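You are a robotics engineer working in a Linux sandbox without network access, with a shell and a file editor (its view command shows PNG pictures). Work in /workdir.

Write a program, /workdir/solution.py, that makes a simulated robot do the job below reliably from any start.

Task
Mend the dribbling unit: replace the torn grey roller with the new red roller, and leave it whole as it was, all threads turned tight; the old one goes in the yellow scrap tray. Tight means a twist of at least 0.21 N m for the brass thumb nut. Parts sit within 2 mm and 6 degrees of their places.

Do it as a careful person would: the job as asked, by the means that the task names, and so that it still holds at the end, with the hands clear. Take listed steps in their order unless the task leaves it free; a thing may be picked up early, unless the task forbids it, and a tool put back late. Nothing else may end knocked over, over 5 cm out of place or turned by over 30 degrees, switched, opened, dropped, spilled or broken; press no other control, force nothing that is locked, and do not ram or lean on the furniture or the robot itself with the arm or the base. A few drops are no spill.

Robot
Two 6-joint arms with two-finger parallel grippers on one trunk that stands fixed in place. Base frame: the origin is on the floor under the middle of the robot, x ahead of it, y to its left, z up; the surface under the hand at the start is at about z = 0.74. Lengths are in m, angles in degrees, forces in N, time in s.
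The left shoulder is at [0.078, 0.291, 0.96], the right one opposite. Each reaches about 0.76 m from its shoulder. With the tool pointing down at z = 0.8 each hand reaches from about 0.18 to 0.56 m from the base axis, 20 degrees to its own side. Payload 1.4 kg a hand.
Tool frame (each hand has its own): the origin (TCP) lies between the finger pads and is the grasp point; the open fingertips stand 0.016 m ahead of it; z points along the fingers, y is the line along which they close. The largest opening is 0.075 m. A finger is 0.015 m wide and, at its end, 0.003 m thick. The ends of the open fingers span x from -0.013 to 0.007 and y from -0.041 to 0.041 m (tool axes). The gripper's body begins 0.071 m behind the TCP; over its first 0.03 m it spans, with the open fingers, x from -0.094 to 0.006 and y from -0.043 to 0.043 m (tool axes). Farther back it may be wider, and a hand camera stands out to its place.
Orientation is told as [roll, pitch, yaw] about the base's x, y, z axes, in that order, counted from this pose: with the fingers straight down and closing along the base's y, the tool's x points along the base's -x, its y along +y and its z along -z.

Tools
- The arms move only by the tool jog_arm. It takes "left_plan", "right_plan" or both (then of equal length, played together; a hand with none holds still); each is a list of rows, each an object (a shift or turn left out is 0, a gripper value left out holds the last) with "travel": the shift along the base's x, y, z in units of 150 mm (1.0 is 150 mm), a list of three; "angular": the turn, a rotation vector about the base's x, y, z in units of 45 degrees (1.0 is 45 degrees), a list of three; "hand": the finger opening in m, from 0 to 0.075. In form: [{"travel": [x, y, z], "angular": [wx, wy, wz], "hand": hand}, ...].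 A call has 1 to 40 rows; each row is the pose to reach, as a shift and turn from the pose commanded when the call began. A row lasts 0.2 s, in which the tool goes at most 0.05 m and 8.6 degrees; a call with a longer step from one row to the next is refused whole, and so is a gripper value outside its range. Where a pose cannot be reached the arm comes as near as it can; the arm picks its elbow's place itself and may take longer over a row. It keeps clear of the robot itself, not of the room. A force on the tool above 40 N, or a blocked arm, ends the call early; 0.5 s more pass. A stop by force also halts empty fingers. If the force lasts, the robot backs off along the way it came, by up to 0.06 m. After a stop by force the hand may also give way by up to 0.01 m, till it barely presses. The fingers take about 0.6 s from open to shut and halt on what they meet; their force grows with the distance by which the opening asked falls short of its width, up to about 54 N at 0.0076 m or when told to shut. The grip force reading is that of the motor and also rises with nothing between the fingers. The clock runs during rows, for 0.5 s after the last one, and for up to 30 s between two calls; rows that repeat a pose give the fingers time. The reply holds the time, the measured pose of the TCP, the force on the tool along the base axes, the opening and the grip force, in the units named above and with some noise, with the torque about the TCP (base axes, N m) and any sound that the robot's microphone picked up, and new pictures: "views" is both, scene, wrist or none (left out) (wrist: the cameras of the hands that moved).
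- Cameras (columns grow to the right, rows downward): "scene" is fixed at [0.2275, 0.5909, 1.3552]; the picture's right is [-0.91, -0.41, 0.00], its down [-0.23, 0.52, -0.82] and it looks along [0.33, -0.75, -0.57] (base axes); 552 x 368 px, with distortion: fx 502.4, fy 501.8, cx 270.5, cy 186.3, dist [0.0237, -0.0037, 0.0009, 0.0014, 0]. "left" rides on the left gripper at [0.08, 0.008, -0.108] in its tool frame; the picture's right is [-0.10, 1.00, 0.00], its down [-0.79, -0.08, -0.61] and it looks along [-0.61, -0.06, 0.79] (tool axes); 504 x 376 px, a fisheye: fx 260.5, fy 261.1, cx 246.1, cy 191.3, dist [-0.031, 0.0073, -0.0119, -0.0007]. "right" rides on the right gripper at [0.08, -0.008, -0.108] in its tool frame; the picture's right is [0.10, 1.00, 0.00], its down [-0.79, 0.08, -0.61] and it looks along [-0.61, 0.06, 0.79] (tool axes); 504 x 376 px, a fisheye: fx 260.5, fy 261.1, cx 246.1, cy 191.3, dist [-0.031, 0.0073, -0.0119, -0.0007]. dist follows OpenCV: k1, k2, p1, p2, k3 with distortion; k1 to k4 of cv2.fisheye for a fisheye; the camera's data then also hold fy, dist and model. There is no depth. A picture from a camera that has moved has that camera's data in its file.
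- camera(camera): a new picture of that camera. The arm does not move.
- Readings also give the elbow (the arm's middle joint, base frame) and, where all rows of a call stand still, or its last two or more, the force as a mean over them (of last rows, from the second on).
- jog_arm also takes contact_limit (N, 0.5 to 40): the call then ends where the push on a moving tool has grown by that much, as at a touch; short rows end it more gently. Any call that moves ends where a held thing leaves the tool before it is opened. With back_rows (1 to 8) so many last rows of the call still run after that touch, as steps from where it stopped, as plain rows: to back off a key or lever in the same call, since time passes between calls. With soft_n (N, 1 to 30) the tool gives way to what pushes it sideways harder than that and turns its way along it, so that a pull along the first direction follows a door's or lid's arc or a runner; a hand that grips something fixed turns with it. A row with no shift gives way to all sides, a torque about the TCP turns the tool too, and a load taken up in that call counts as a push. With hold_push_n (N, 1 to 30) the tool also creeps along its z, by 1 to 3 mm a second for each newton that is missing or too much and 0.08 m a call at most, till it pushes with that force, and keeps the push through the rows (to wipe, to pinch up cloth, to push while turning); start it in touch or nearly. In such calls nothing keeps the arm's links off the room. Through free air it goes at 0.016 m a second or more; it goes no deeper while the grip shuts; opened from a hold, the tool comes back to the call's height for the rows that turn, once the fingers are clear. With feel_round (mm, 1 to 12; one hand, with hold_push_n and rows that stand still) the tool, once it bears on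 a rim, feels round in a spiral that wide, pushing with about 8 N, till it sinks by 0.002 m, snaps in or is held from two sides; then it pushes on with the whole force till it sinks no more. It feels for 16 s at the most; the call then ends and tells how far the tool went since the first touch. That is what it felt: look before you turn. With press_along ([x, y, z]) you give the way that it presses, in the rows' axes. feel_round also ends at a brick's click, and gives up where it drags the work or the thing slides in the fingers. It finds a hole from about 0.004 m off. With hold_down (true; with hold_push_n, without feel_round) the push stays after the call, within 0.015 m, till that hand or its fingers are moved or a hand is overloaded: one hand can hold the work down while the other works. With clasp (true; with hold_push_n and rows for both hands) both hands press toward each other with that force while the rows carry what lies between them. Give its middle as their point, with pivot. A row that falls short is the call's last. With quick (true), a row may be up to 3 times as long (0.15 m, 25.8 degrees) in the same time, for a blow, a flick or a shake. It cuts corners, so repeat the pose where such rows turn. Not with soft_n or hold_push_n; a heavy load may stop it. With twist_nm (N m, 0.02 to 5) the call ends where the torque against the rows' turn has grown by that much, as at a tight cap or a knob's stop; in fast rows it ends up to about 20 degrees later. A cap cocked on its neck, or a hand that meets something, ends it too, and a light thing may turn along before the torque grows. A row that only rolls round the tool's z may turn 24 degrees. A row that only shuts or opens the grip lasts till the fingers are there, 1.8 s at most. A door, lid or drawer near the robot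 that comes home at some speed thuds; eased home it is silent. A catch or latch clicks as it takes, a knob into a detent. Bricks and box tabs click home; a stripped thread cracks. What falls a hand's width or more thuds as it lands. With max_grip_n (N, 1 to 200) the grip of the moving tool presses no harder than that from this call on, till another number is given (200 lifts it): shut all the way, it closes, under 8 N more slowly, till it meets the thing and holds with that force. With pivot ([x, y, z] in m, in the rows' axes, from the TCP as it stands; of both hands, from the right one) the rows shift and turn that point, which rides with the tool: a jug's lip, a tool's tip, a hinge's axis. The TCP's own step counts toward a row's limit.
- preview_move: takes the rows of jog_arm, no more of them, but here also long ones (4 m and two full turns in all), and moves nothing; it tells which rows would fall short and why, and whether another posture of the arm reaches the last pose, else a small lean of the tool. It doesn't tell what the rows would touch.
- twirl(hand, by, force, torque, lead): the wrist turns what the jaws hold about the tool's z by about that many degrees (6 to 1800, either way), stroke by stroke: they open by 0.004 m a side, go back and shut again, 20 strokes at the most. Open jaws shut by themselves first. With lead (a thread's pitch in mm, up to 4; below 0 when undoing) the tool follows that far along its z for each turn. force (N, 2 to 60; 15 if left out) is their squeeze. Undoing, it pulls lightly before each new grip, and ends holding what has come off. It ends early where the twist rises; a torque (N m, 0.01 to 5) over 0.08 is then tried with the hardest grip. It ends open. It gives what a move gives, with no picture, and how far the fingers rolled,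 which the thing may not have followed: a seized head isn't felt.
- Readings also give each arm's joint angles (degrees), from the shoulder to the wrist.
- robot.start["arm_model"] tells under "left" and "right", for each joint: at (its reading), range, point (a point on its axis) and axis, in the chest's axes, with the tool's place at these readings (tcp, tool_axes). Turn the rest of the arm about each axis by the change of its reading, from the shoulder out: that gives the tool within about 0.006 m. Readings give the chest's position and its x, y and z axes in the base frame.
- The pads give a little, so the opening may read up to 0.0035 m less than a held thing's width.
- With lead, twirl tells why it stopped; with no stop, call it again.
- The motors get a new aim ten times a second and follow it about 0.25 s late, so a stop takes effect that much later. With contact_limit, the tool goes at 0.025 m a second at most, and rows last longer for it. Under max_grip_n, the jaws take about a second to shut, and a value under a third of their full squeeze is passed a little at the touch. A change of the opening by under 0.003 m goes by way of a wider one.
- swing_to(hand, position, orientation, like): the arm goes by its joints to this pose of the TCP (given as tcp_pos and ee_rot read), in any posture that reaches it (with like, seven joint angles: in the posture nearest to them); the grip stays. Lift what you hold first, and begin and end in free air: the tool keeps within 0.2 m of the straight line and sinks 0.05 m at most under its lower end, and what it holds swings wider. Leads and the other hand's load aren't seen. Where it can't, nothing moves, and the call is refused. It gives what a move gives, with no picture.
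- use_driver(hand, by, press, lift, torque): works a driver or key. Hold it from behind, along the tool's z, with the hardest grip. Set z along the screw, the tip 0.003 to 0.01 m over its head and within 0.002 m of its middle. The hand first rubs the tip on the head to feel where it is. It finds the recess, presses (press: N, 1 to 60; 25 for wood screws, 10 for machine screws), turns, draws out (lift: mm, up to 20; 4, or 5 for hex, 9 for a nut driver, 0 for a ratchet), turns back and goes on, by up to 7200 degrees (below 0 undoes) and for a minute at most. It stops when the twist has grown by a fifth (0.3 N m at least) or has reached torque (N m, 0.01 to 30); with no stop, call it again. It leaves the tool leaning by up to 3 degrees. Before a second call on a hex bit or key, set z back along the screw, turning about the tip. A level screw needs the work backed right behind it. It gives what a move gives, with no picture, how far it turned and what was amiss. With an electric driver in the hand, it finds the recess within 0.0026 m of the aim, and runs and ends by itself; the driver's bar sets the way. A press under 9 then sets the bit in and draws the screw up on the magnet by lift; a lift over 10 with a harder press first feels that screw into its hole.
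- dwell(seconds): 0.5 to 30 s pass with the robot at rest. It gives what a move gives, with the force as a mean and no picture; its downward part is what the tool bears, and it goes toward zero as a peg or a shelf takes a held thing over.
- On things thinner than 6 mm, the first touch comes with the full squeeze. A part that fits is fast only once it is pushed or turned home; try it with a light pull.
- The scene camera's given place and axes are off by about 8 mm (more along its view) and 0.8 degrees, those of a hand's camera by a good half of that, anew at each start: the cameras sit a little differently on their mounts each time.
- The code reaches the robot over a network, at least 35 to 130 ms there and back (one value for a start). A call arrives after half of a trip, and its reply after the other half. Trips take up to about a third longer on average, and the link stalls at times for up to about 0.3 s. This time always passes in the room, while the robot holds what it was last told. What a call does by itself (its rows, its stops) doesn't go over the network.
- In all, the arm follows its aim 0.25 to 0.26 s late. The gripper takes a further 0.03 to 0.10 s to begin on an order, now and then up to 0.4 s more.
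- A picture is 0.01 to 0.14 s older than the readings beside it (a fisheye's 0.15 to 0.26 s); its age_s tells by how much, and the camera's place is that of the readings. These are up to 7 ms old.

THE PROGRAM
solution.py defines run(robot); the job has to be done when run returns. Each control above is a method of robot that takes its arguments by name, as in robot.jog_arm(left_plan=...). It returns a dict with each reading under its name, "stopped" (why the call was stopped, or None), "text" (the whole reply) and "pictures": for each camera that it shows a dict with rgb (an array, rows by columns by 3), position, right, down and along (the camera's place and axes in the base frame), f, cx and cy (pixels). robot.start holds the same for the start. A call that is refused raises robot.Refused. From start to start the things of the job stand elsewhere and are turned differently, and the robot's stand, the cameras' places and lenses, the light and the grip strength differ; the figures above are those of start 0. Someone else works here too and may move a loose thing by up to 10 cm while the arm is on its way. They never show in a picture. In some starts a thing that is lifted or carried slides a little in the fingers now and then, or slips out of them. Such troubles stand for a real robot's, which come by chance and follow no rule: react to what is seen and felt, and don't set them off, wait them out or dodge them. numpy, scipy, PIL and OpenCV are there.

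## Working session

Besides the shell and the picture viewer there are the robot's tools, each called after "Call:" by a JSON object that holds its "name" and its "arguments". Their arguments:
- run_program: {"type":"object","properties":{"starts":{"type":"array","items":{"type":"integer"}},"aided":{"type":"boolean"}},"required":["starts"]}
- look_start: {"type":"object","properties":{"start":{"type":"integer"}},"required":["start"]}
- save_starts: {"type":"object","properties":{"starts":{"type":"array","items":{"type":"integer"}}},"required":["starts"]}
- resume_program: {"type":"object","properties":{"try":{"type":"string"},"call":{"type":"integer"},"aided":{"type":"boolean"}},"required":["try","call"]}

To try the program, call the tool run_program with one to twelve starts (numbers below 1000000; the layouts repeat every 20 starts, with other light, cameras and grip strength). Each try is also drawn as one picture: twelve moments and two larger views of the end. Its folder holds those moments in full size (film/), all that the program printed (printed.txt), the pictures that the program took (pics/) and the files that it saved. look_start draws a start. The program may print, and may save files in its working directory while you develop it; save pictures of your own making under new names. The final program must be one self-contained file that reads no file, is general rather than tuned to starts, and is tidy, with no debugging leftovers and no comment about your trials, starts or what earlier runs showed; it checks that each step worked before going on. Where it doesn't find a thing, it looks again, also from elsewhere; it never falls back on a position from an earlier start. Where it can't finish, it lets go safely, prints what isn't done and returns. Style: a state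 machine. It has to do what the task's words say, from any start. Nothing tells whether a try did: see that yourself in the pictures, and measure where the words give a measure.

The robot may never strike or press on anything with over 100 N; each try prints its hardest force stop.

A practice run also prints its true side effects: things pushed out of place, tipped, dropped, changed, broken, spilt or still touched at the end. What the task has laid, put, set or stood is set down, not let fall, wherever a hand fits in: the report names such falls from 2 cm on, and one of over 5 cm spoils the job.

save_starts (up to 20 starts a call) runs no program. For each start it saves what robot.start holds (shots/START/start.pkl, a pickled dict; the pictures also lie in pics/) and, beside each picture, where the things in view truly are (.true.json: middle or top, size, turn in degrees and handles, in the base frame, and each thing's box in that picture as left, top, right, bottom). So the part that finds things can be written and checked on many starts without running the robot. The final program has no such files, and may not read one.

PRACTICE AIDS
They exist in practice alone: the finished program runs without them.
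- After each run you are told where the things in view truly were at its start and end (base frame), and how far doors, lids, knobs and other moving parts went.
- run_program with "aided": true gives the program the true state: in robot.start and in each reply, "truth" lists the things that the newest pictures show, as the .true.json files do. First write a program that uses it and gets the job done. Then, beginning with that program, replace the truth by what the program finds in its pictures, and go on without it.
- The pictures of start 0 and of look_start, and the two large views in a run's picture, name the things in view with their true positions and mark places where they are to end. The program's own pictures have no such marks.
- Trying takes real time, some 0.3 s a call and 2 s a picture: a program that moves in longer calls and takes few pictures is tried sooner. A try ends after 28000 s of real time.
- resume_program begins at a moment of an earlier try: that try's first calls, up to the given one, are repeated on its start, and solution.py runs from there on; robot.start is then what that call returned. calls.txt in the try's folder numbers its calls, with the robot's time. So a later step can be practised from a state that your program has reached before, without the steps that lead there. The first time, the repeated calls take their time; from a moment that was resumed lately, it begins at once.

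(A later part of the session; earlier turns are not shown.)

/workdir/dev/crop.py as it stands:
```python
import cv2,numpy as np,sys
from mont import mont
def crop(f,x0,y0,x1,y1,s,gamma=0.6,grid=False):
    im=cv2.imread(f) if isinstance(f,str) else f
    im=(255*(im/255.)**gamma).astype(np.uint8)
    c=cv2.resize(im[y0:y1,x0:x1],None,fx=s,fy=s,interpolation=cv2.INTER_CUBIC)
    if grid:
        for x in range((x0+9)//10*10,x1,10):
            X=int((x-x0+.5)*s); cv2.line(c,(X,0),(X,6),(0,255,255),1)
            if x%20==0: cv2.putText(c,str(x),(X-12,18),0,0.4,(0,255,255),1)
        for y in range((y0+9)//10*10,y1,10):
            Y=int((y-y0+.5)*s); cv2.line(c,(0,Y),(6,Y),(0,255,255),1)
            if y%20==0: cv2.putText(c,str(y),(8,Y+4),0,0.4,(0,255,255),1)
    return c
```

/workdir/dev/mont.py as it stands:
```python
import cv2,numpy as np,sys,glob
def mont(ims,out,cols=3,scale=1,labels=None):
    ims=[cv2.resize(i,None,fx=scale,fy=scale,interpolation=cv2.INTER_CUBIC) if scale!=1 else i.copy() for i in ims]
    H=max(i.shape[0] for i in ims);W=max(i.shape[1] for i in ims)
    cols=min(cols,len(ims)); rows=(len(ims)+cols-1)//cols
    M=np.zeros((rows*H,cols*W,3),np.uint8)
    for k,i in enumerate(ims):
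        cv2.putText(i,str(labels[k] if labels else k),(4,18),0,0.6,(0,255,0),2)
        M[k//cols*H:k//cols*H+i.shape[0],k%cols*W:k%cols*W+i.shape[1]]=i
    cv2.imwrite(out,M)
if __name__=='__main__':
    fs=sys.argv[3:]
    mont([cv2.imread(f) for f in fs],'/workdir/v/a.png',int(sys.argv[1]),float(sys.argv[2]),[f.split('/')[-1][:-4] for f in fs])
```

```bash
cd /workdir; cut -c1-150 runs/014_start7/printed.txt | grep -v "^      \[" | awk 'NR<16 || NR>38' | head -130; ls runs/014_start7/pics/*.png
```

```text
left 0.8812661143238198 [ 86.68   4.87 -110.61]
right 0.8965926874322347 [ 83.63  -8.01 -110.54]
window -78.58283257765841 45.41716742234159
0.638023727296725 [ -1.00   0.59   3.19   1.08  -0.78  -0.33]
0.6305546065934222 [ -0.02  -0.05   1.74   1.46  -1.27  -0.72]
down t25 lag [  0.58   0.28  -0.43  -0.12  -0.11  -0.11] F [ -5.80   0.60   1.50] T [  0.08   0.00  -0.04] o 38.1 0.2  
turn0 t28 lag [  0.65   1.24   0.38   0.54  -0.27   0.42] F [ -6.20   4.20  -0.40] T [ -0.05  -0.28  -0.06] o 26.6 46.6  
0.5869920355051502 [ -0.99  -0.15   1.73   0.62  -0.93  -0.64]
back t36 lag [ -2.12  -0.22  -0.38  -0.04   0.52  -0.55] F [  0.20   0.20   1.00] T [  0.06   0.01   0.00] o 37.5 0.1  
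turn1 t39 lag [  0.67   0.86  -0.79   0.18  -0.51   0.44] F [  0.40   0.40   0.70] T [  0.01   0.12   0.00] o 26.4 46.6  
back t43 lag [ -0.72  -0.42   0.48   0.06   0.02  -0.35] F [ -6.20   0.80   0.00] T [  0.05  -0.01   0.03] o 37.1 0.0  
      moved back 1.0
turn2 t46 lag [  0.67   0.46   0.07   0.29  -0.26   0.59] F [ -7.50   4.70   0.10] T [ -0.13  -0.31  -0.06] o 26.5 45.9  
back t51 lag [ -2.02   0.48   0.14  -0.11   0.33  -0.36] F [ -6.20  -0.40  -0.60] T [  0.05  -0.01   0.02] o 37.5 0.2  
turn3 t54 lag [ -0.03  -0.14  -0.18  -0.17  -0.30   0.59] F [ -5.80   4.00  -0.40] T [ -0.25  -0.23  -0.03] o 26.0 44.7  
      moved back 1.0
turn15 t143 lag [  0.57   0.56   0.19   0.16  -0.24   0.14] F [ -4.10   3.70   0.30] T [  0.01  -0.04  -0.05] o 26.1 46.7  
back t147 lag [ -2.02  -0.32   1.16   0.09   0.37  -0.35] F [ -7.50   1.00   0.00] T [  0.03  -0.02  -0.02] o 37.3 0.1  
      moved back -1.0
turn16 t150 lag [  0.77   0.96   1.05   0.22  -0.18   0.39] F [ -4.40   2.50   1.00] T [ -0.07  -0.10  -0.03] o 26.7 44.2  
back t154 lag [ -0.32  -0.12   0.71   0.05   0.10  -0.40] F [ -6.50   1.00  -0.20] T [  0.02  -0.02  -0.01] o 37.8 0.0  
turn17 t158 lag [  0.37   0.66   1.50   0.24  -0.45   0.79] F [ -3.40   1.80  -0.50] T [ -0.04   0.00   0.03] o 26.6 49.1  
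pull t159 lag [ -0.93   1.77   0.57   0.52   0.12   0.74] F [  7.20  -3.40  -1.50] T [  0.01   0.00   0.03] o 26.6 48.8  
11.199999999999989 [0.555, 0.153, 0.821]
lift t161 lag [ -0.92   1.19  -0.18   0.49   0.07   0.60] F [  0.60   0.10  -2.50] T [ -0.01  -0.06   0.00] o 26.6 48.9  
[([0.555, 0.152, 0.843], 1.0, 1), ([0.557, 0.048, 0.803], -90.0, 0)]
put t168 lag [ -1.30  -0.62  -1.79   0.02   0.20  -0.63] F [ -2.50   1.10   1.40] T [  0.00  -0.06   0.01] o 26.6 48.7 stopped in row 8 (left hand): t
[ -0.36  -1.04  -0.52  -0.08  -0.02  -0.63]
after t171 lag [ -0.29  -1.17   0.52   0.01   0.20  -0.69] F [  2.30  -0.80  -1.60] T [  0.00   0.03   0.02] o 44.6 0.0  
[('new red r', [0.404, 0.235, 0.753], -74.0, 0), ('blue clam', [0.541, 0.1, 0.797], -90.0, 0), ('brass thu', [0.429, 0.14, 0.747], -66.0, 0), ('brass 
window -78.0 24.0
0.6335805081410693 [ -0.17   0.18   1.56   1.19  -0.87  -0.44]
0.589763985976247 [ -0.36  -1.09   0.77   1.14  -1.47  -0.52]
down t186 lag [  0.59  -0.93  -0.49  -0.10   0.03  -0.74] F [ -0.90  -0.30   0.90] T [ -0.01   0.04   0.01] o 37.5 0.1  
turn0 t188 lag [  1.38   0.53  -0.05   0.16  -0.54   0.25] F [ -5.20   4.10   1.00] T [  0.19   0.02  -0.05] o 26.6 49.1  
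0.6341914738981018 [ -1.40  -0.27   0.97   0.81  -1.17  -0.67]
back t195 lag [  0.59  -0.24   1.42  -0.19  -0.08  -0.49] F [ -8.20   2.60   1.20] T [  0.01  -0.07   0.01] o 37.6 0.0  
turn1 t198 lag [ -0.27  -0.11   0.51  -0.14  -0.17   0.48] F [ -0.60   0.00   0.40] T [ -0.06  -0.05  -0.03] o 26.5 49.6  
back t201 lag [ -1.51   0.36   0.74  -0.05   0.22  -0.43] F [ -4.40   1.70   1.40] T [  0.03  -0.01  -0.01] o 38.0 0.2  
turn2 t204 lag [ -0.57  -0.51  -0.08  -0.18  -0.08   0.68] F [ -8.10   6.30   0.80] T [ -0.42  -0.30  -0.05] o 26.8 48.3  
back t209 lag [ -0.01  -0.24   1.06  -0.03   0.13  -0.38] F [  0.50  -0.30   0.60] T [  0.04  -0.02  -0.01] o 37.6 0.1  
turn3 t212 lag [ -0.77  -0.41  -0.86  -0.27   0.32   0.74] F [ -7.60   5.20  -0.20] T [ -0.34  -0.23  -0.03] o 26.8 48.1  
back t216 lag [  0.19  -0.24   1.47  -0.28  -0.10  -0.49] F [ -7.60   1.90   0.30] T [  0.02  -0.02   0.02] o 37.5 0.1  
turn4 t219 lag [  0.23   0.09   1.36  -0.02  -0.01   0.68] F [ -6.80   5.80   0.70] T [ -0.29  -0.17  -0.03] o 26.2 45.5  
back t223 lag [  0.29   0.16   0.99  -0.05   0.22  -0.43] F [ -7.60   2.40   0.10] T [  0.04  -0.03   0.03] o 37.3 0.1  
turn5 t226 lag [ -0.27  -0.41  -0.43  -0.19   0.14   0.63] F [ -6.20   5.20  -0.30] T [ -0.39  -0.25  -0.03] o 25.8 53.6  
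back t230 lag [ -0.41   0.06   0.91   0.07   0.15  -0.38] F [ -4.80   1.10  -0.40] T [  0.01   0.02   0.03] o 38.1 0.0  
turn6 t233 lag [ -0.07   0.09   0.29  -0.05  -0.13   0.33] F [ -6.20   4.60  -0.50] T [ -0.16  -0.12  -0.07] o 26.2 45.3  
back t238 lag [  0.49  -0.24   1.62  -0.05  -0.23  -0.39] F [ -7.70   2.20   0.20] T [ -0.02  -0.03   0.02] o 37.2 0.1  
turn7 t240 lag [  0.23   0.49   0.81  -0.05  -0.35   0.08] F [ -5.00   3.60  -0.70] T [  0.12   0.13  -0.08] o 26.3 45.0  
back t244 lag [ -1.71   0.46   0.44   0.05   0.24  -0.53] F [ -4.60   1.80   0.00] T [  0.06  -0.04   0.02] o 37.3 0.1  
turn8 t247 lag [ -0.17  -0.01   0.32  -0.02  -0.23   0.43] F [ -6.80   4.30   0.60] T [ -0.05  -0.03  -0.05] o 26.9 44.8  
back t251 lag [ -1.61   0.16   0.06  -0.05   0.21  -0.33] F [  1.80  -0.50   0.30] T [  0.05  -0.03   0.01] o 38.0 0.0  
turn9 t254 lag [ -0.47  -0.21  -0.56  -0.18  -0.08   0.68] F [ -6.00   4.00   0.90] T [ -0.13  -0.20  -0.07] o 27.1 48.7  
back t258 lag [  0.99   0.16   1.07  -0.11   0.03  -0.44] F [  0.40   0.20   1.70] T [  0.03  -0.01   0.01] o 38.0 0.0  
turn10 t262 lag [ -1.57  -0.91  -2.34  -0.39   0.37   0.69] F [ -7.40   5.20   0.20] T [ -0.29  -0.19  -0.02] o 26.9 48.0  
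back t266 lag [ -2.41   0.96  -0.61   0.06   0.59  -0.33] F [  2.50  -0.90   0.30] T [  0.02  -0.01   0.01] o 37.8 0.0  
turn11 t269 lag [ -1.47  -0.61  -1.02  -0.23   0.45   0.59] F [  2.40  -1.40   4.20] T [ -0.23   0.10   0.01] o 26.6 47.5  
back t273 lag [ -1.11   0.66   0.41  -0.07   0.30  -0.28] F [ -3.40   0.80   0.70] T [  0.02  -0.02   0.04] o 37.6 0.0  
turn12 t276 lag [ -0.77  -0.31  -0.11  -0.18   0.14   0.53] F [ -7.50   6.40  -1.00] T [ -0.38  -0.21  -0.06] o 25.8 53.2  
back t280 lag [ -1.31   0.26   1.22   0.04   0.24  -0.33] F [ -4.80   2.20   0.70] T [  0.05   0.00   0.00] o 37.7 0.0  
turn13 t283 lag [ -0.17  -0.01   0.41  -0.10  -0.05   0.63] F [  0.30   0.90   1.50] T [ -0.27  -0.24  -0.05] o 26.2 43.4  
back t286 lag [ -0.71   0.26   1.04   0.07   0.15  -0.38] F [ -7.10   2.00  -0.50] T [ -0.01  -0.02   0.03] o 38.2 0.1  
turn14 t289 lag [ -0.67  -0.31   0.43  -0.19   0.13   0.73] F [ -4.80   3.10   1.60] T [ -0.32  -0.31  -0.03] o 26.2 45.2  
back t293 lag [ -0.01  -0.04   1.15  -0.09  -0.06  -0.39] F [ -7.60   2.60   0.30] T [  0.04  -0.02   0.00] o 37.3 0.0  
turn15 t296 lag [  0.33   0.79   0.94  -0.06  -0.14   0.73] F [ -8.60   5.20   1.10] T [ -0.35  -0.41  -0.03] o 26.7 45.2  
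back t300 lag [ -0.41  -0.24   1.37  -0.11   0.02  -0.44] F [ -8.00   3.00   0.00] T [  0.00  -0.05   0.05] o 37.8 0.0  
turn16 t303 lag [ -0.07  -0.21   1.16   0.06  -0.19   0.48] F [  3.20  -2.00   4.20] T [ -0.16  -0.03  -0.02] o 26.7 49.7  
back t307 lag [ -0.31   0.36   0.79  -0.06   0.21  -0.23] F [ -2.00   0.00   0.30] T [  0.02   0.02   0.00] o 38.1 0.1  
turn17 t310 lag [ -0.17   0.09   0.38  -0.06   0.08   0.68] F [  4.10  -2.90   3.60] T [ -0.16   0.05  -0.02] o 26.9 48.5  
back t314 lag [ -2.61   0.96  -0.39  -0.03   0.57  -0.33] F [  2.50  -0.60  -0.20] T [  0.03   0.02   0.01] o 37.4 0.0  
turn18 t317 lag [ -1.57  -0.71  -0.61  -0.27   0.54   0.59] F [  1.50  -0.80   5.10] T [ -0.26   0.06  -0.03] o 26.7 48.3  
back t321 lag [  0.59  -0.44   0.82   0.00  -0.04  -0.28] F [ -7.50   1.90  -0.60] T [  0.02  -0.03   0.03] o 37.5 0.0  
turn19 t324 lag [  0.23  -0.21   0.11  -0.22   0.01   0.48] F [ -7.10   5.00   0.20] T [ -0.28  -0.10  -0.03] o 26.0 45.0  
back t328 lag [ -2.21   0.36  -0.76  -0.11   0.47  -0.38] F [  1.80  -1.10   0.40] T [ -0.01   0.02   0.04] o 37.0 0.0  
turn20 t330 lag [ -1.07   0.29  -0.07  -0.18   0.14   0.53] F [ -2.60   1.70   0.40] T [ -0.01   0.00   0.04] o 25.6 53.8  
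back t334 lag [ -1.81   0.06   0.05  -0.05   0.21  -0.43] F [  1.40  -1.00   1.20] T [  0.03   0.01   0.01] o 38.0 0.1  
turn21 t337 lag [ -0.97   0.59  -0.36  -0.14   0.05   0.53] F [  1.20  -0.10   2.40] T [ -0.08   0.03  -0.03] o 26.1 45.0  
pull t338 lag [ -3.05   1.20  -0.79   0.18   0.42   0.49] F [  7.10  -4.40  -0.60] T [  0.01   0.03  -0.05] o 26.1 44.2  
11.600000000000055 [0.555, 0.05, 0.819]
lift t340 lag [ -1.53   1.25   0.32   0.09   0.28   0.51] F [  4.30  -1.40  -0.30] T [ -0.01   0.03   0.01] o 26.1 44.1  
[([0.429, 0.14, 0.747], -66.0, 0), ([0.556, 0.049, 0.844], 22.0, 1)]
put t348 lag [ -2.43  -0.24  -1.99   0.04   0.38  -0.48] F [ -2.30   1.30   0.20] T [  0.02  -0.03  -0.01] o 26.1 44.7 stopped in row 8 (left hand): t
[ -1.63  -0.74  -0.75  -0.08   0.19  -0.48]
after t350 lag [  0.61  -0.69   1.01  -0.17   0.15  -0.41] F [  2.30  -2.00  -0.70] T [  0.02  -0.01   0.02] o 44.9 0.1  
[('new red r', [0.404, 0.235, 0.753], -74.0, 0), ('blue clam', [0.542, 0.1, 0.797], -90.0, 0), ('brass thu', [0.429, 0.14, 0.747], -66.0, 0), ('brass 
0.6235976821994256 [ -3.18  -2.36   2.57   1.10  -1.65  -0.71]
CKPT nutsoff54 133 {'jog_arm': 229, 'dwell': 7, 'camera': 14}
at rib t359 lag [  1.60   0.41   0.06  -0.10  -0.35   0.31] F [ -4.40   2.10   1.40] T [  0.01  -0.03   0.00] o 70.3 0.0  
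gripped t360 lag [  2.21   0.62  -0.15  -0.10  -0.45   0.41] F [ -0.20  -0.50   2.10] T [  0.16  -0.02   0.03] o 50.9 53.7  
up t363 lag [  1.24   0.54  -0.68  -0.08  -0.30   0.30] F [ -0.70  -0.20  -2.80] T [ -0.01  -0.05  -0.01] o 50.9 53.9  
[{'name': 'blue clamp bridge', 'centre': [0.54, 0.101, 0.801], 'size': [0.12, 0.056, 0.022], 'yaw': -90.0, 'tilt': 0, 'foot_top_z': [0.79, 0.812]}]
up t364 lag [  0.85   0.14  -0.11   0.01  -0.05   0.34] F [ -1.60   0.90  -2.30] T [ -0.03  -0.03   0.02] o 50.9 54.3  
[{'name': 'blue clamp bridge', 'centre': [0.54, 0.101, 0.808], 'size': [0.12, 0.056, 0.022], 'yaw': -90.0, 'tilt': 1, 'foot_top_z': [0.796, 0.819]}]
up t365 lag [  0.77   0.14  -0.35   0.11   0.09   0.28] F [  5.50  -2.80  -0.70] T [  0.04   0.03  -0.04] o 50.9 53.3  
[{'name': 'blue clamp bridge', 'centre': [0.54, 0.101, 0.815], 'size': [0.12, 0.056, 0.022], 'yaw': -90.0, 'tilt': 1, 'foot_top_z': [0.804, 0.827]}]
up t367 lag [ -0.40   0.76  -1.81   0.20   0.14   0.31] F [  3.40  -1.30  -2.10] T [ -0.02  -0.05   0.01] o 50.9 53.8  
[{'name': 'blue clamp bridge', 'centre': [0.539, 0.101, 0.834], 'size': [0.12, 0.056, 0.022], 'yaw': -90.0, 'tilt': 1, 'foot_top_z': [0.822, 0.845]}]
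put t374 lag [ -1.15   0.30  -2.17   0.01   0.15   0.28] F [ -2.20   0.00   2.50] T [  0.14   0.12   0.06] o 50.9 53.4 stopped in row 7 (left hand): t
[ -0.49  -0.40   1.43  -0.14   0.02   0.28]
after t376 lag [  0.12   0.20  -0.44  -0.04   0.12   0.24] F [ -0.80   0.10  -1.80] T [ -0.04  -0.04  -0.03] o 70.1 0.0  
[('new red r', [0.404, 0.235, 0.753], -74.0, 0), ('blue clam', [0.391, -0.021, 0.751], -90.0, 0), ('brass thu', [0.429, 0.14, 0.747], -66.0, 0), ('bra
0.7469471038937439 [ -1.92  -0.48   2.19   1.02  -1.26  -0.54]
0.6551968988575368 [ -0.68  -1.49   0.86   1.05  -1.40  -0.73]
0.7214388673116438 [ -1.64  -0.04   0.92   0.63  -0.95  -0.75]
0.6749403074515823 [ -0.16  -2.15  -0.29   1.40  -1.19  -0.93]
at roller t397 lag [  2.37  -1.78   2.04  -0.65  -0.68  -0.81] F [ -0.20  -0.10   2.60] T [  0.06   0.05  -0.04] o 40.0 0.1  
gripped t403 lag [  5.06  -1.55   0.98  -0.66  -1.14  -0.69] F [ -5.80   2.00   4.00] T [  0.01  -0.53  -0.02] o 35.8 54.2  
up t405 lag [  5.07  -1.79  -2.17  -0.66  -1.13  -0.70] F [ -3.40  -1.30  -7.40] T [ -0.09  -0.23  -0.03] o 35.6 54.3  
[{'name': 'torn grey roller', 'centre': [0.527, 0.1, 0.778], 'size': [0.108, 0.026, 0.026], 'yaw': -90.0, 'tilt': 0, 'foot_top_z': [0.765, 0.791]}]
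up t407 lag [  0.09  -1.02  -0.91  -0.65   0.21  -0.47] F [  1.20   0.80   0.30] T [ -0.01  -0.04   0.08] o 24.7 36.6  
[{'name': 'torn grey roller', 'centre': [0.526, 0.1, 0.783], 'size': [0.108, 0.026, 0.026], 'yaw': -90.0, 'tilt': 14, 'foot_top_z': [0.767, 0.799]}]
up t408 lag [ -0.69  -0.53  -1.23  -0.63   0.22  -0.39] F [ -0.90   0.20  -3.20] T [  0.00  -0.02  -0.02] o 24.5 53.8  
[{'name': 'torn grey roller', 'centre': [0.525, 0.1, 0.79], 'size': [0.108, 0.026, 0.026], 'yaw': -90.0, 'tilt': 14, 'foot_top_z': [0.774, 0.806]}]
up t410 lag [ -0.26  -0.92  -0.03  -0.41   0.42  -0.41] F [ -1.80   0.40  -2.90] T [ -0.03  -0.05  -0.07] o 24.5 53.2  
[{'name': 'torn grey roller', 'centre': [0.525, 0.101, 0.812], 'size': [0.108, 0.026, 0.026], 'yaw': -90.0, 'tilt': 14, 'foot_top_z': [0.796, 0.828]}]
put t417 lag [ -1.41   0.71  -2.04   0.33   0.63   0.36] F [  2.70   0.20   1.50] T [ -0.14  -0.01   0.00] o 24.5 53.2 stopped in row 5 (left hand): t
[ -0.36   0.27   6.52   0.23   0.39   0.35]
after t420 lag [ -0.75   1.25   0.51   0.24   0.29   0.29] F [ -0.90   0.60  -1.40] T [ -0.06  -0.02  -0.01] o 44.5 0.1  
[('new red r', [0.404, 0.235, 0.753], -74.0, 0), ('blue clam', [0.391, -0.021, 0.751], -90.0, 0), ('brass thu', [0.429, 0.14, 0.747], -66.0, 0), ('bra
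0.7405963051486888 [ -1.66  -0.04   2.47   0.99  -1.20  -0.47]
0.6804864159354327 [ -0.90   0.76   1.32   0.91  -1.33  -0.52]
0.7027644011960757 [ -3.72  -6.16   1.06   0.57  -1.07  -1.11]
0.6620020921741693 [  0.45  -1.13   0.48   1.31  -1.34  -0.66]
0.6274790350639436 [ -1.05  -0.47   0.83   0.64  -0.90  -0.64]
0.5941098323767918 [ -0.64  -1.41  -1.19   1.50  -1.50  -0.80]
CKPT bare54 199 {'jog_arm': 272, 'dwell': 18, 'camera': 30}
runs/014_start7/pics/000_left.png
runs/014_start7/pics/000_right.png
runs/014_start7/pics/000_scene.png
runs/014_start7/pics/005_left.png
runs/014_start7/pics/010_right.png
runs/014_start7/pics/014_left.png
runs/014_start7/pics/018_left.png
runs/014_start7/pics/024_left.png
runs/014_start7/pics/079_left.png
runs/014_start7/pics/087_left.png
runs/014_start7/pics/092_left.png
runs/014_start7/pics/095_left.png
runs/014_start7/pics/101_left.png
runs/014_start7/pics/157_left.png
runs/014_start7/pics/164_left.png
runs/014_start7/pics/168_left.png
runs/014_start7/pics/173_left.png
runs/014_start7/pics/179_left.png
runs/014_start7/pics/186_left.png
runs/014_start7/pics/191_left.png
runs/014_start7/pics/194_left.png
runs/014_start7/pics/197_left.png
runs/014_start7/pics/200_left.png
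runs/014_start7/pics/205_left.png
runs/014_start7/pics/211_left.png
runs/014_start7/pics/218_left.png
runs/014_start7/pics/223_left.png
runs/014_start7/pics/226_left.png
runs/014_start7/pics/229_left.png
runs/014_start7/pics/232_left.png
runs/014_start7/pics/235_left.png
runs/014_start7/pics/239_left.png
```

```bash
cd /workdir; P=runs/014_start7/pics; python3 dev/mont.py 3 1.25 $P/079_left.png $P/087_left.png $P/173_left.png $P/179_left.png $P/186_left.png $P/191_left.png $P/194_left.png $P/197_left.png $P/200_left.png; cp v/a.png v/b.png;  python3 dev/mont.py 3 1.25 $P/205_left.png $P/211_left.png $P/218_left.png $P/223_left.png $P/226_left.png $P/229_left.png $P/232_left.png $P/235_left.png $P/239_left.png
```

```text
(no output)
```

View /workdir/v/b.png

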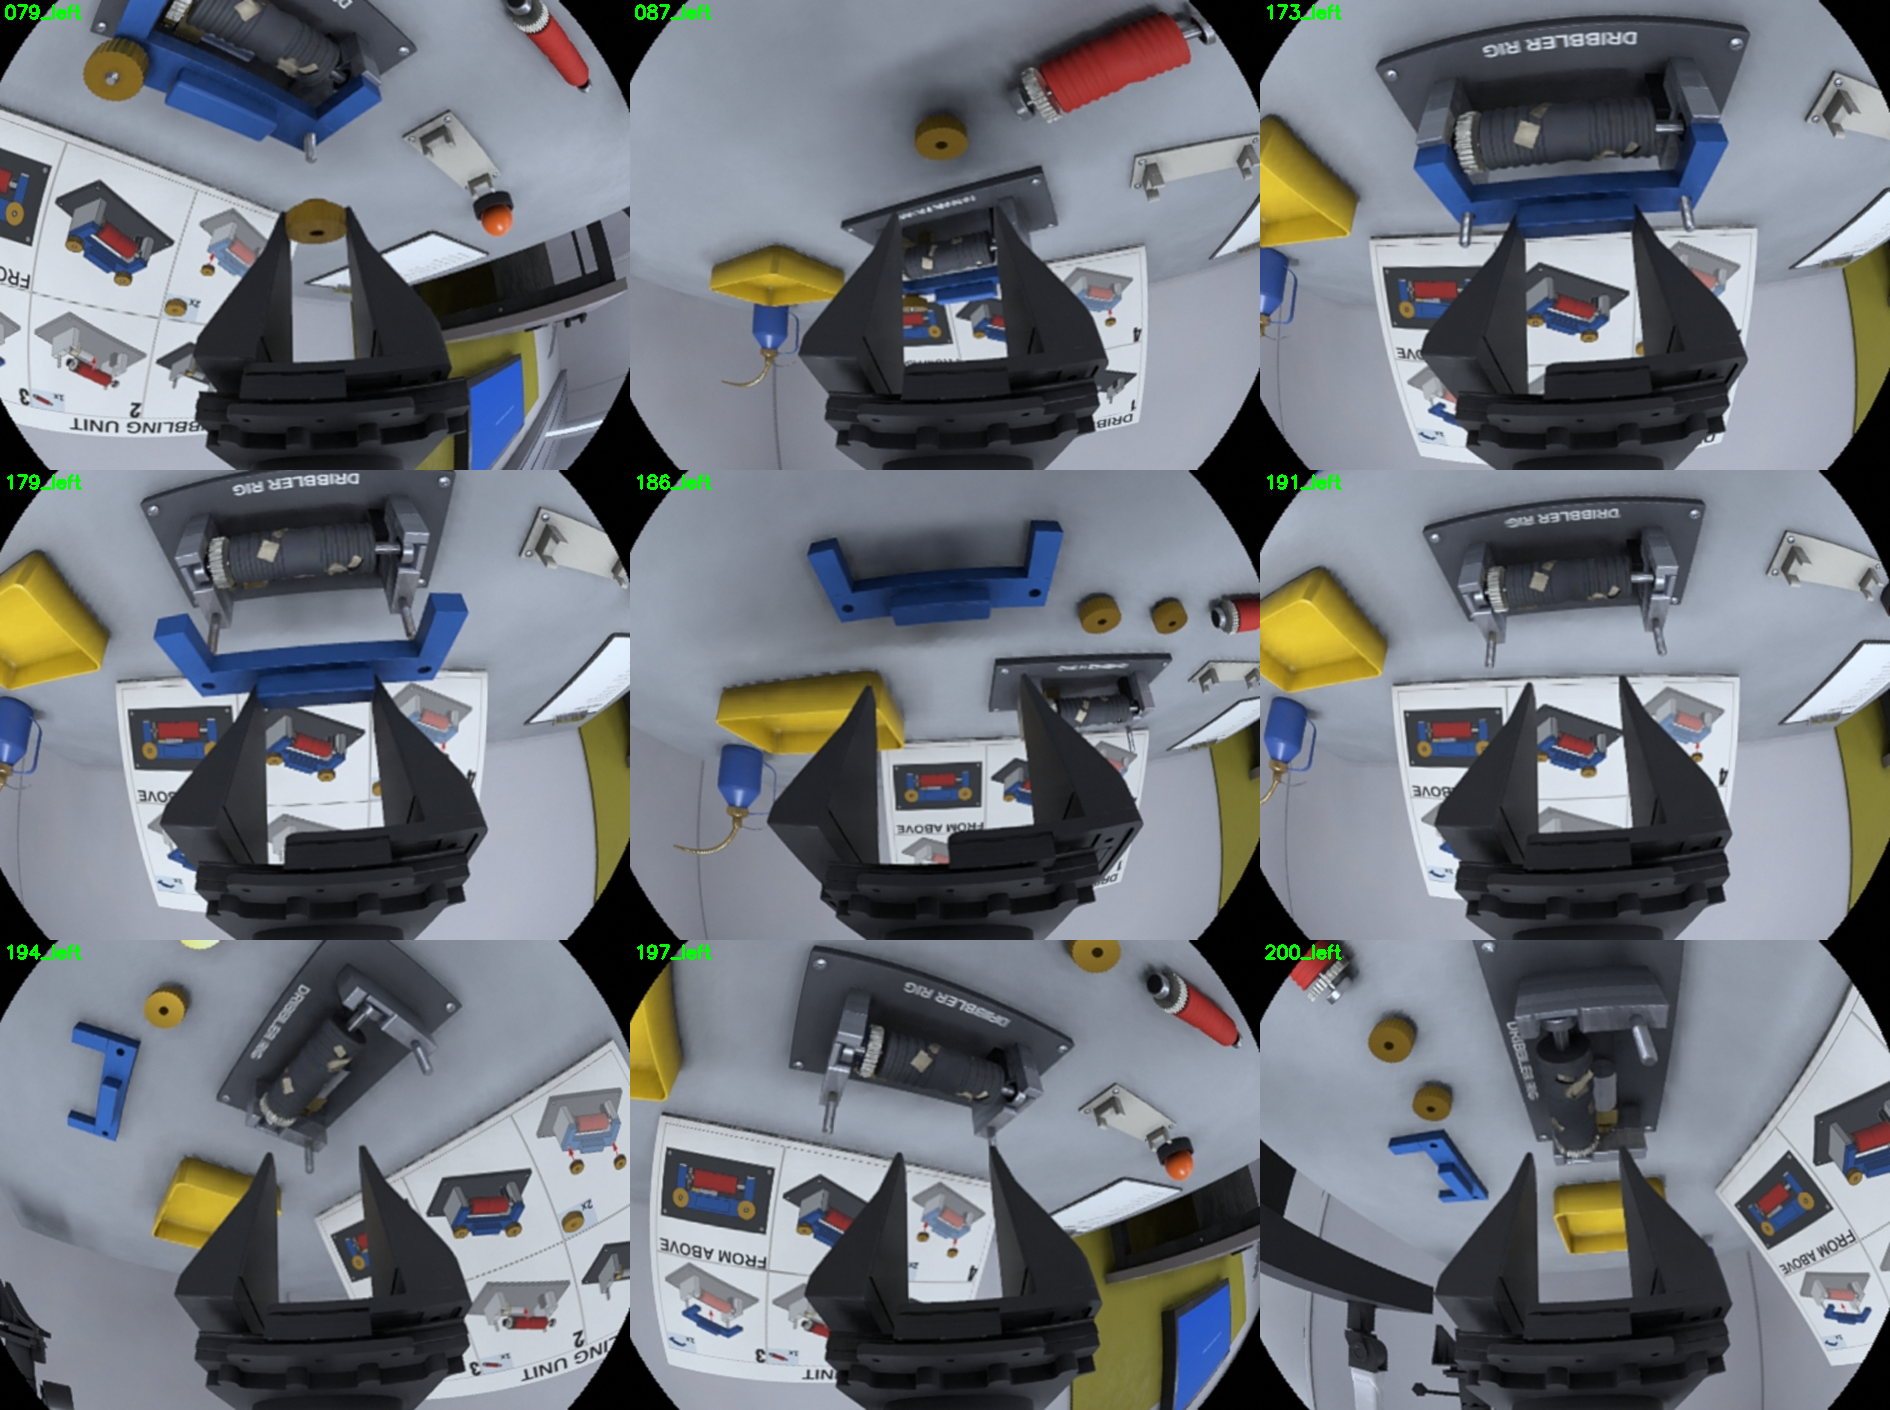

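View /workdir/v/a.png

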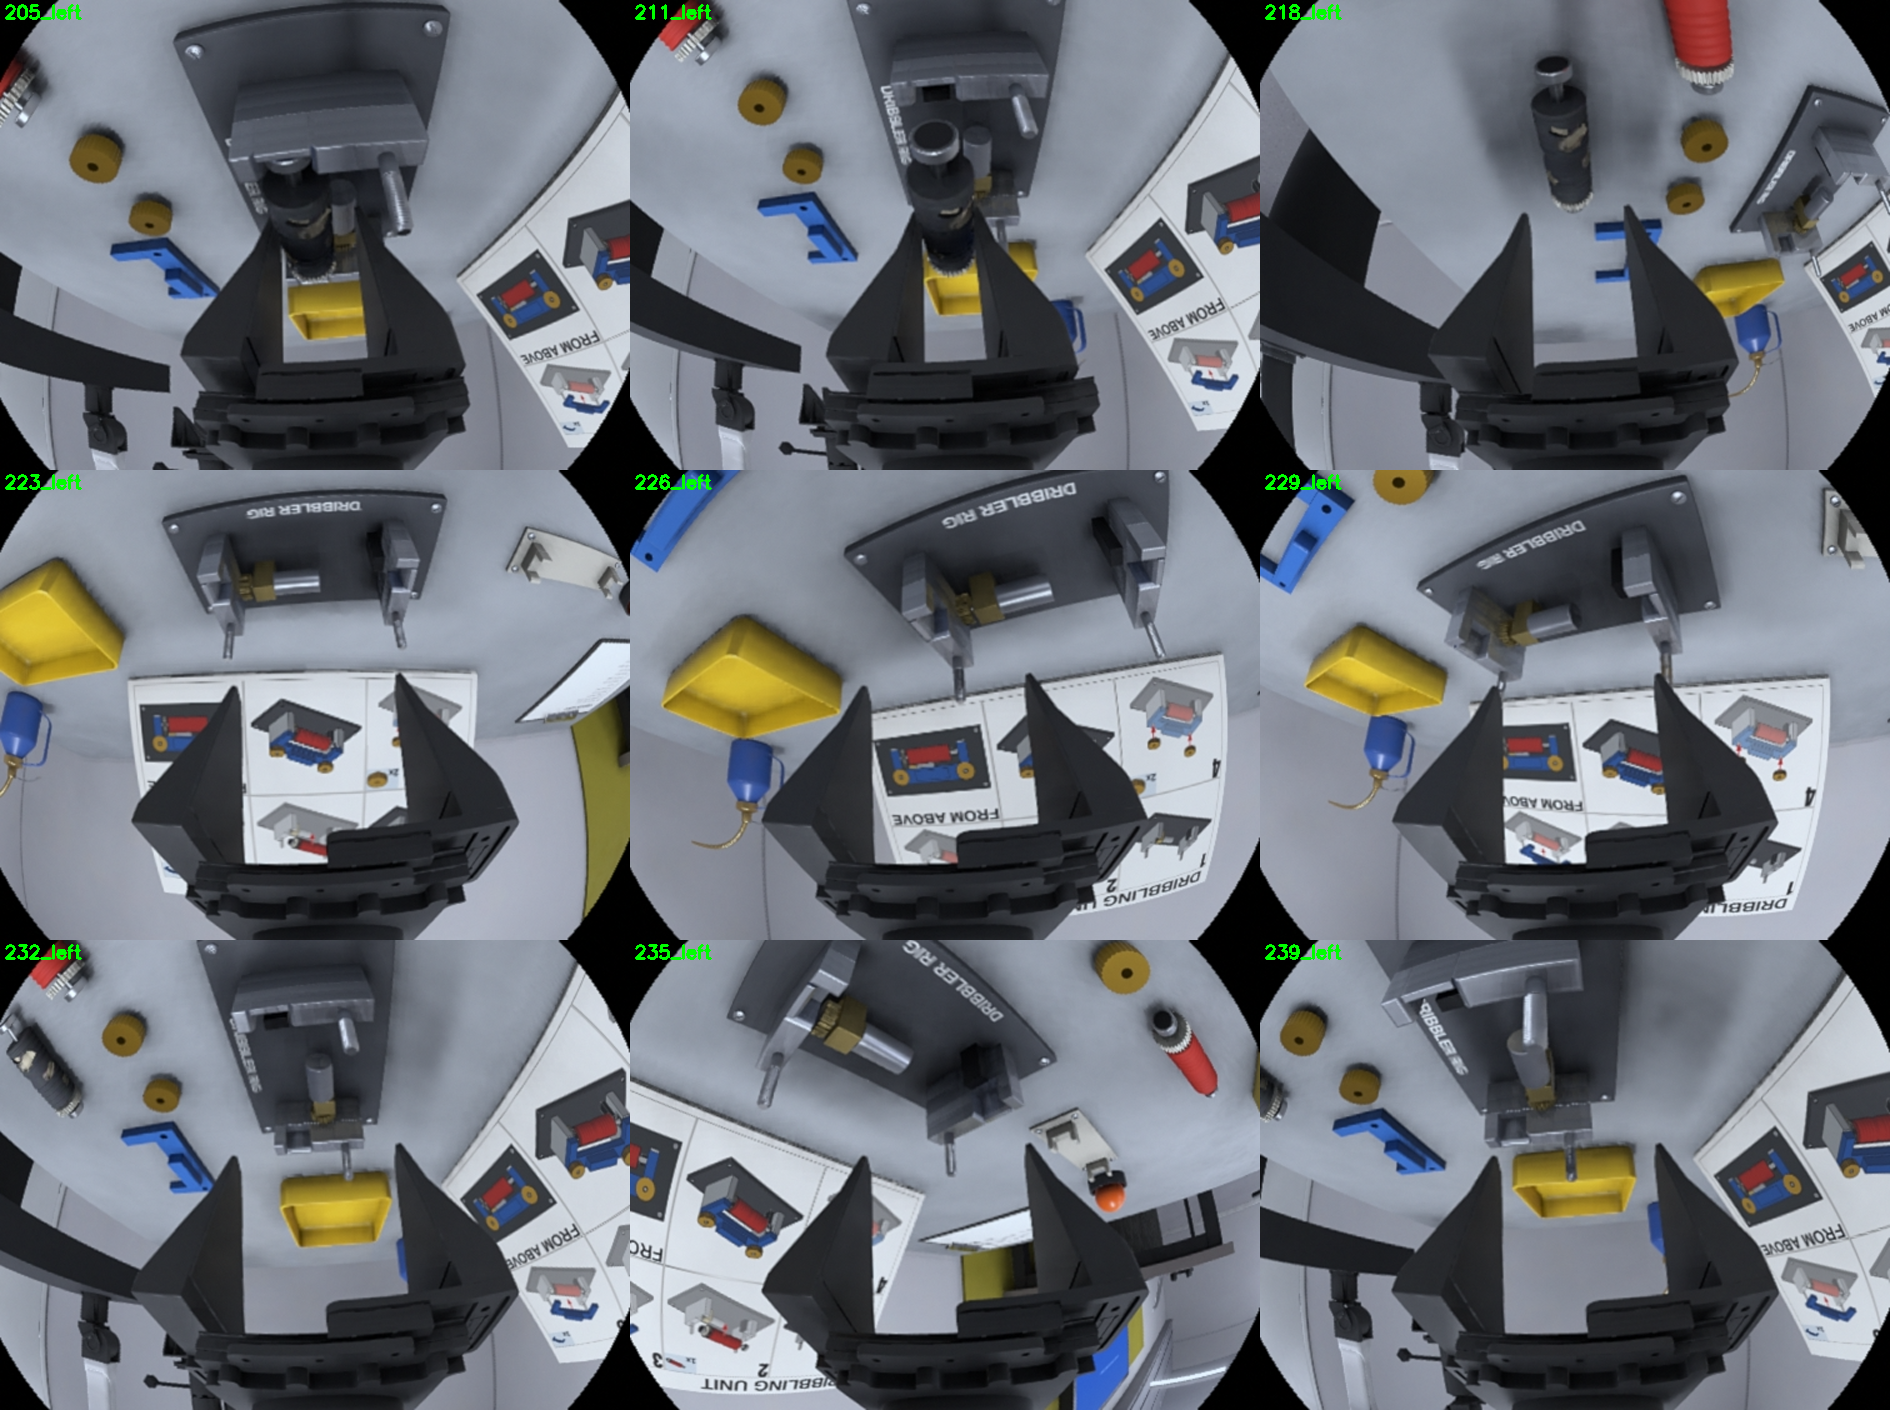

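```bash
cd /workdir/dev; cat > q5.py <<'EOF'
from crop import *
P='/workdir/runs/014_start7/pics/'
ims=[crop(P+'223_left.png',145,15,345,160,4.6),crop(P+'226_left.png',205,15,435,190,4),crop(P+'232_left.png',170,15,320,200,3.8),crop(P+'235_left.png',90,0,330,195,3.7)]
mont(ims,'/workdir/v/a.png',2)
ims=[crop(P+'239_left.png',90,0,290,195,3.7),crop(P+'211_left.png',190,15,345,230,3.4),crop(P+'191_left.png',145,20,345,170,4.6),crop(P+'197_left.png',140,20,340,175,4.6)]
mont(ims,'/workdir/v/b.png',2)
EOF
python3 q5.py
```

```text
(no output)
```

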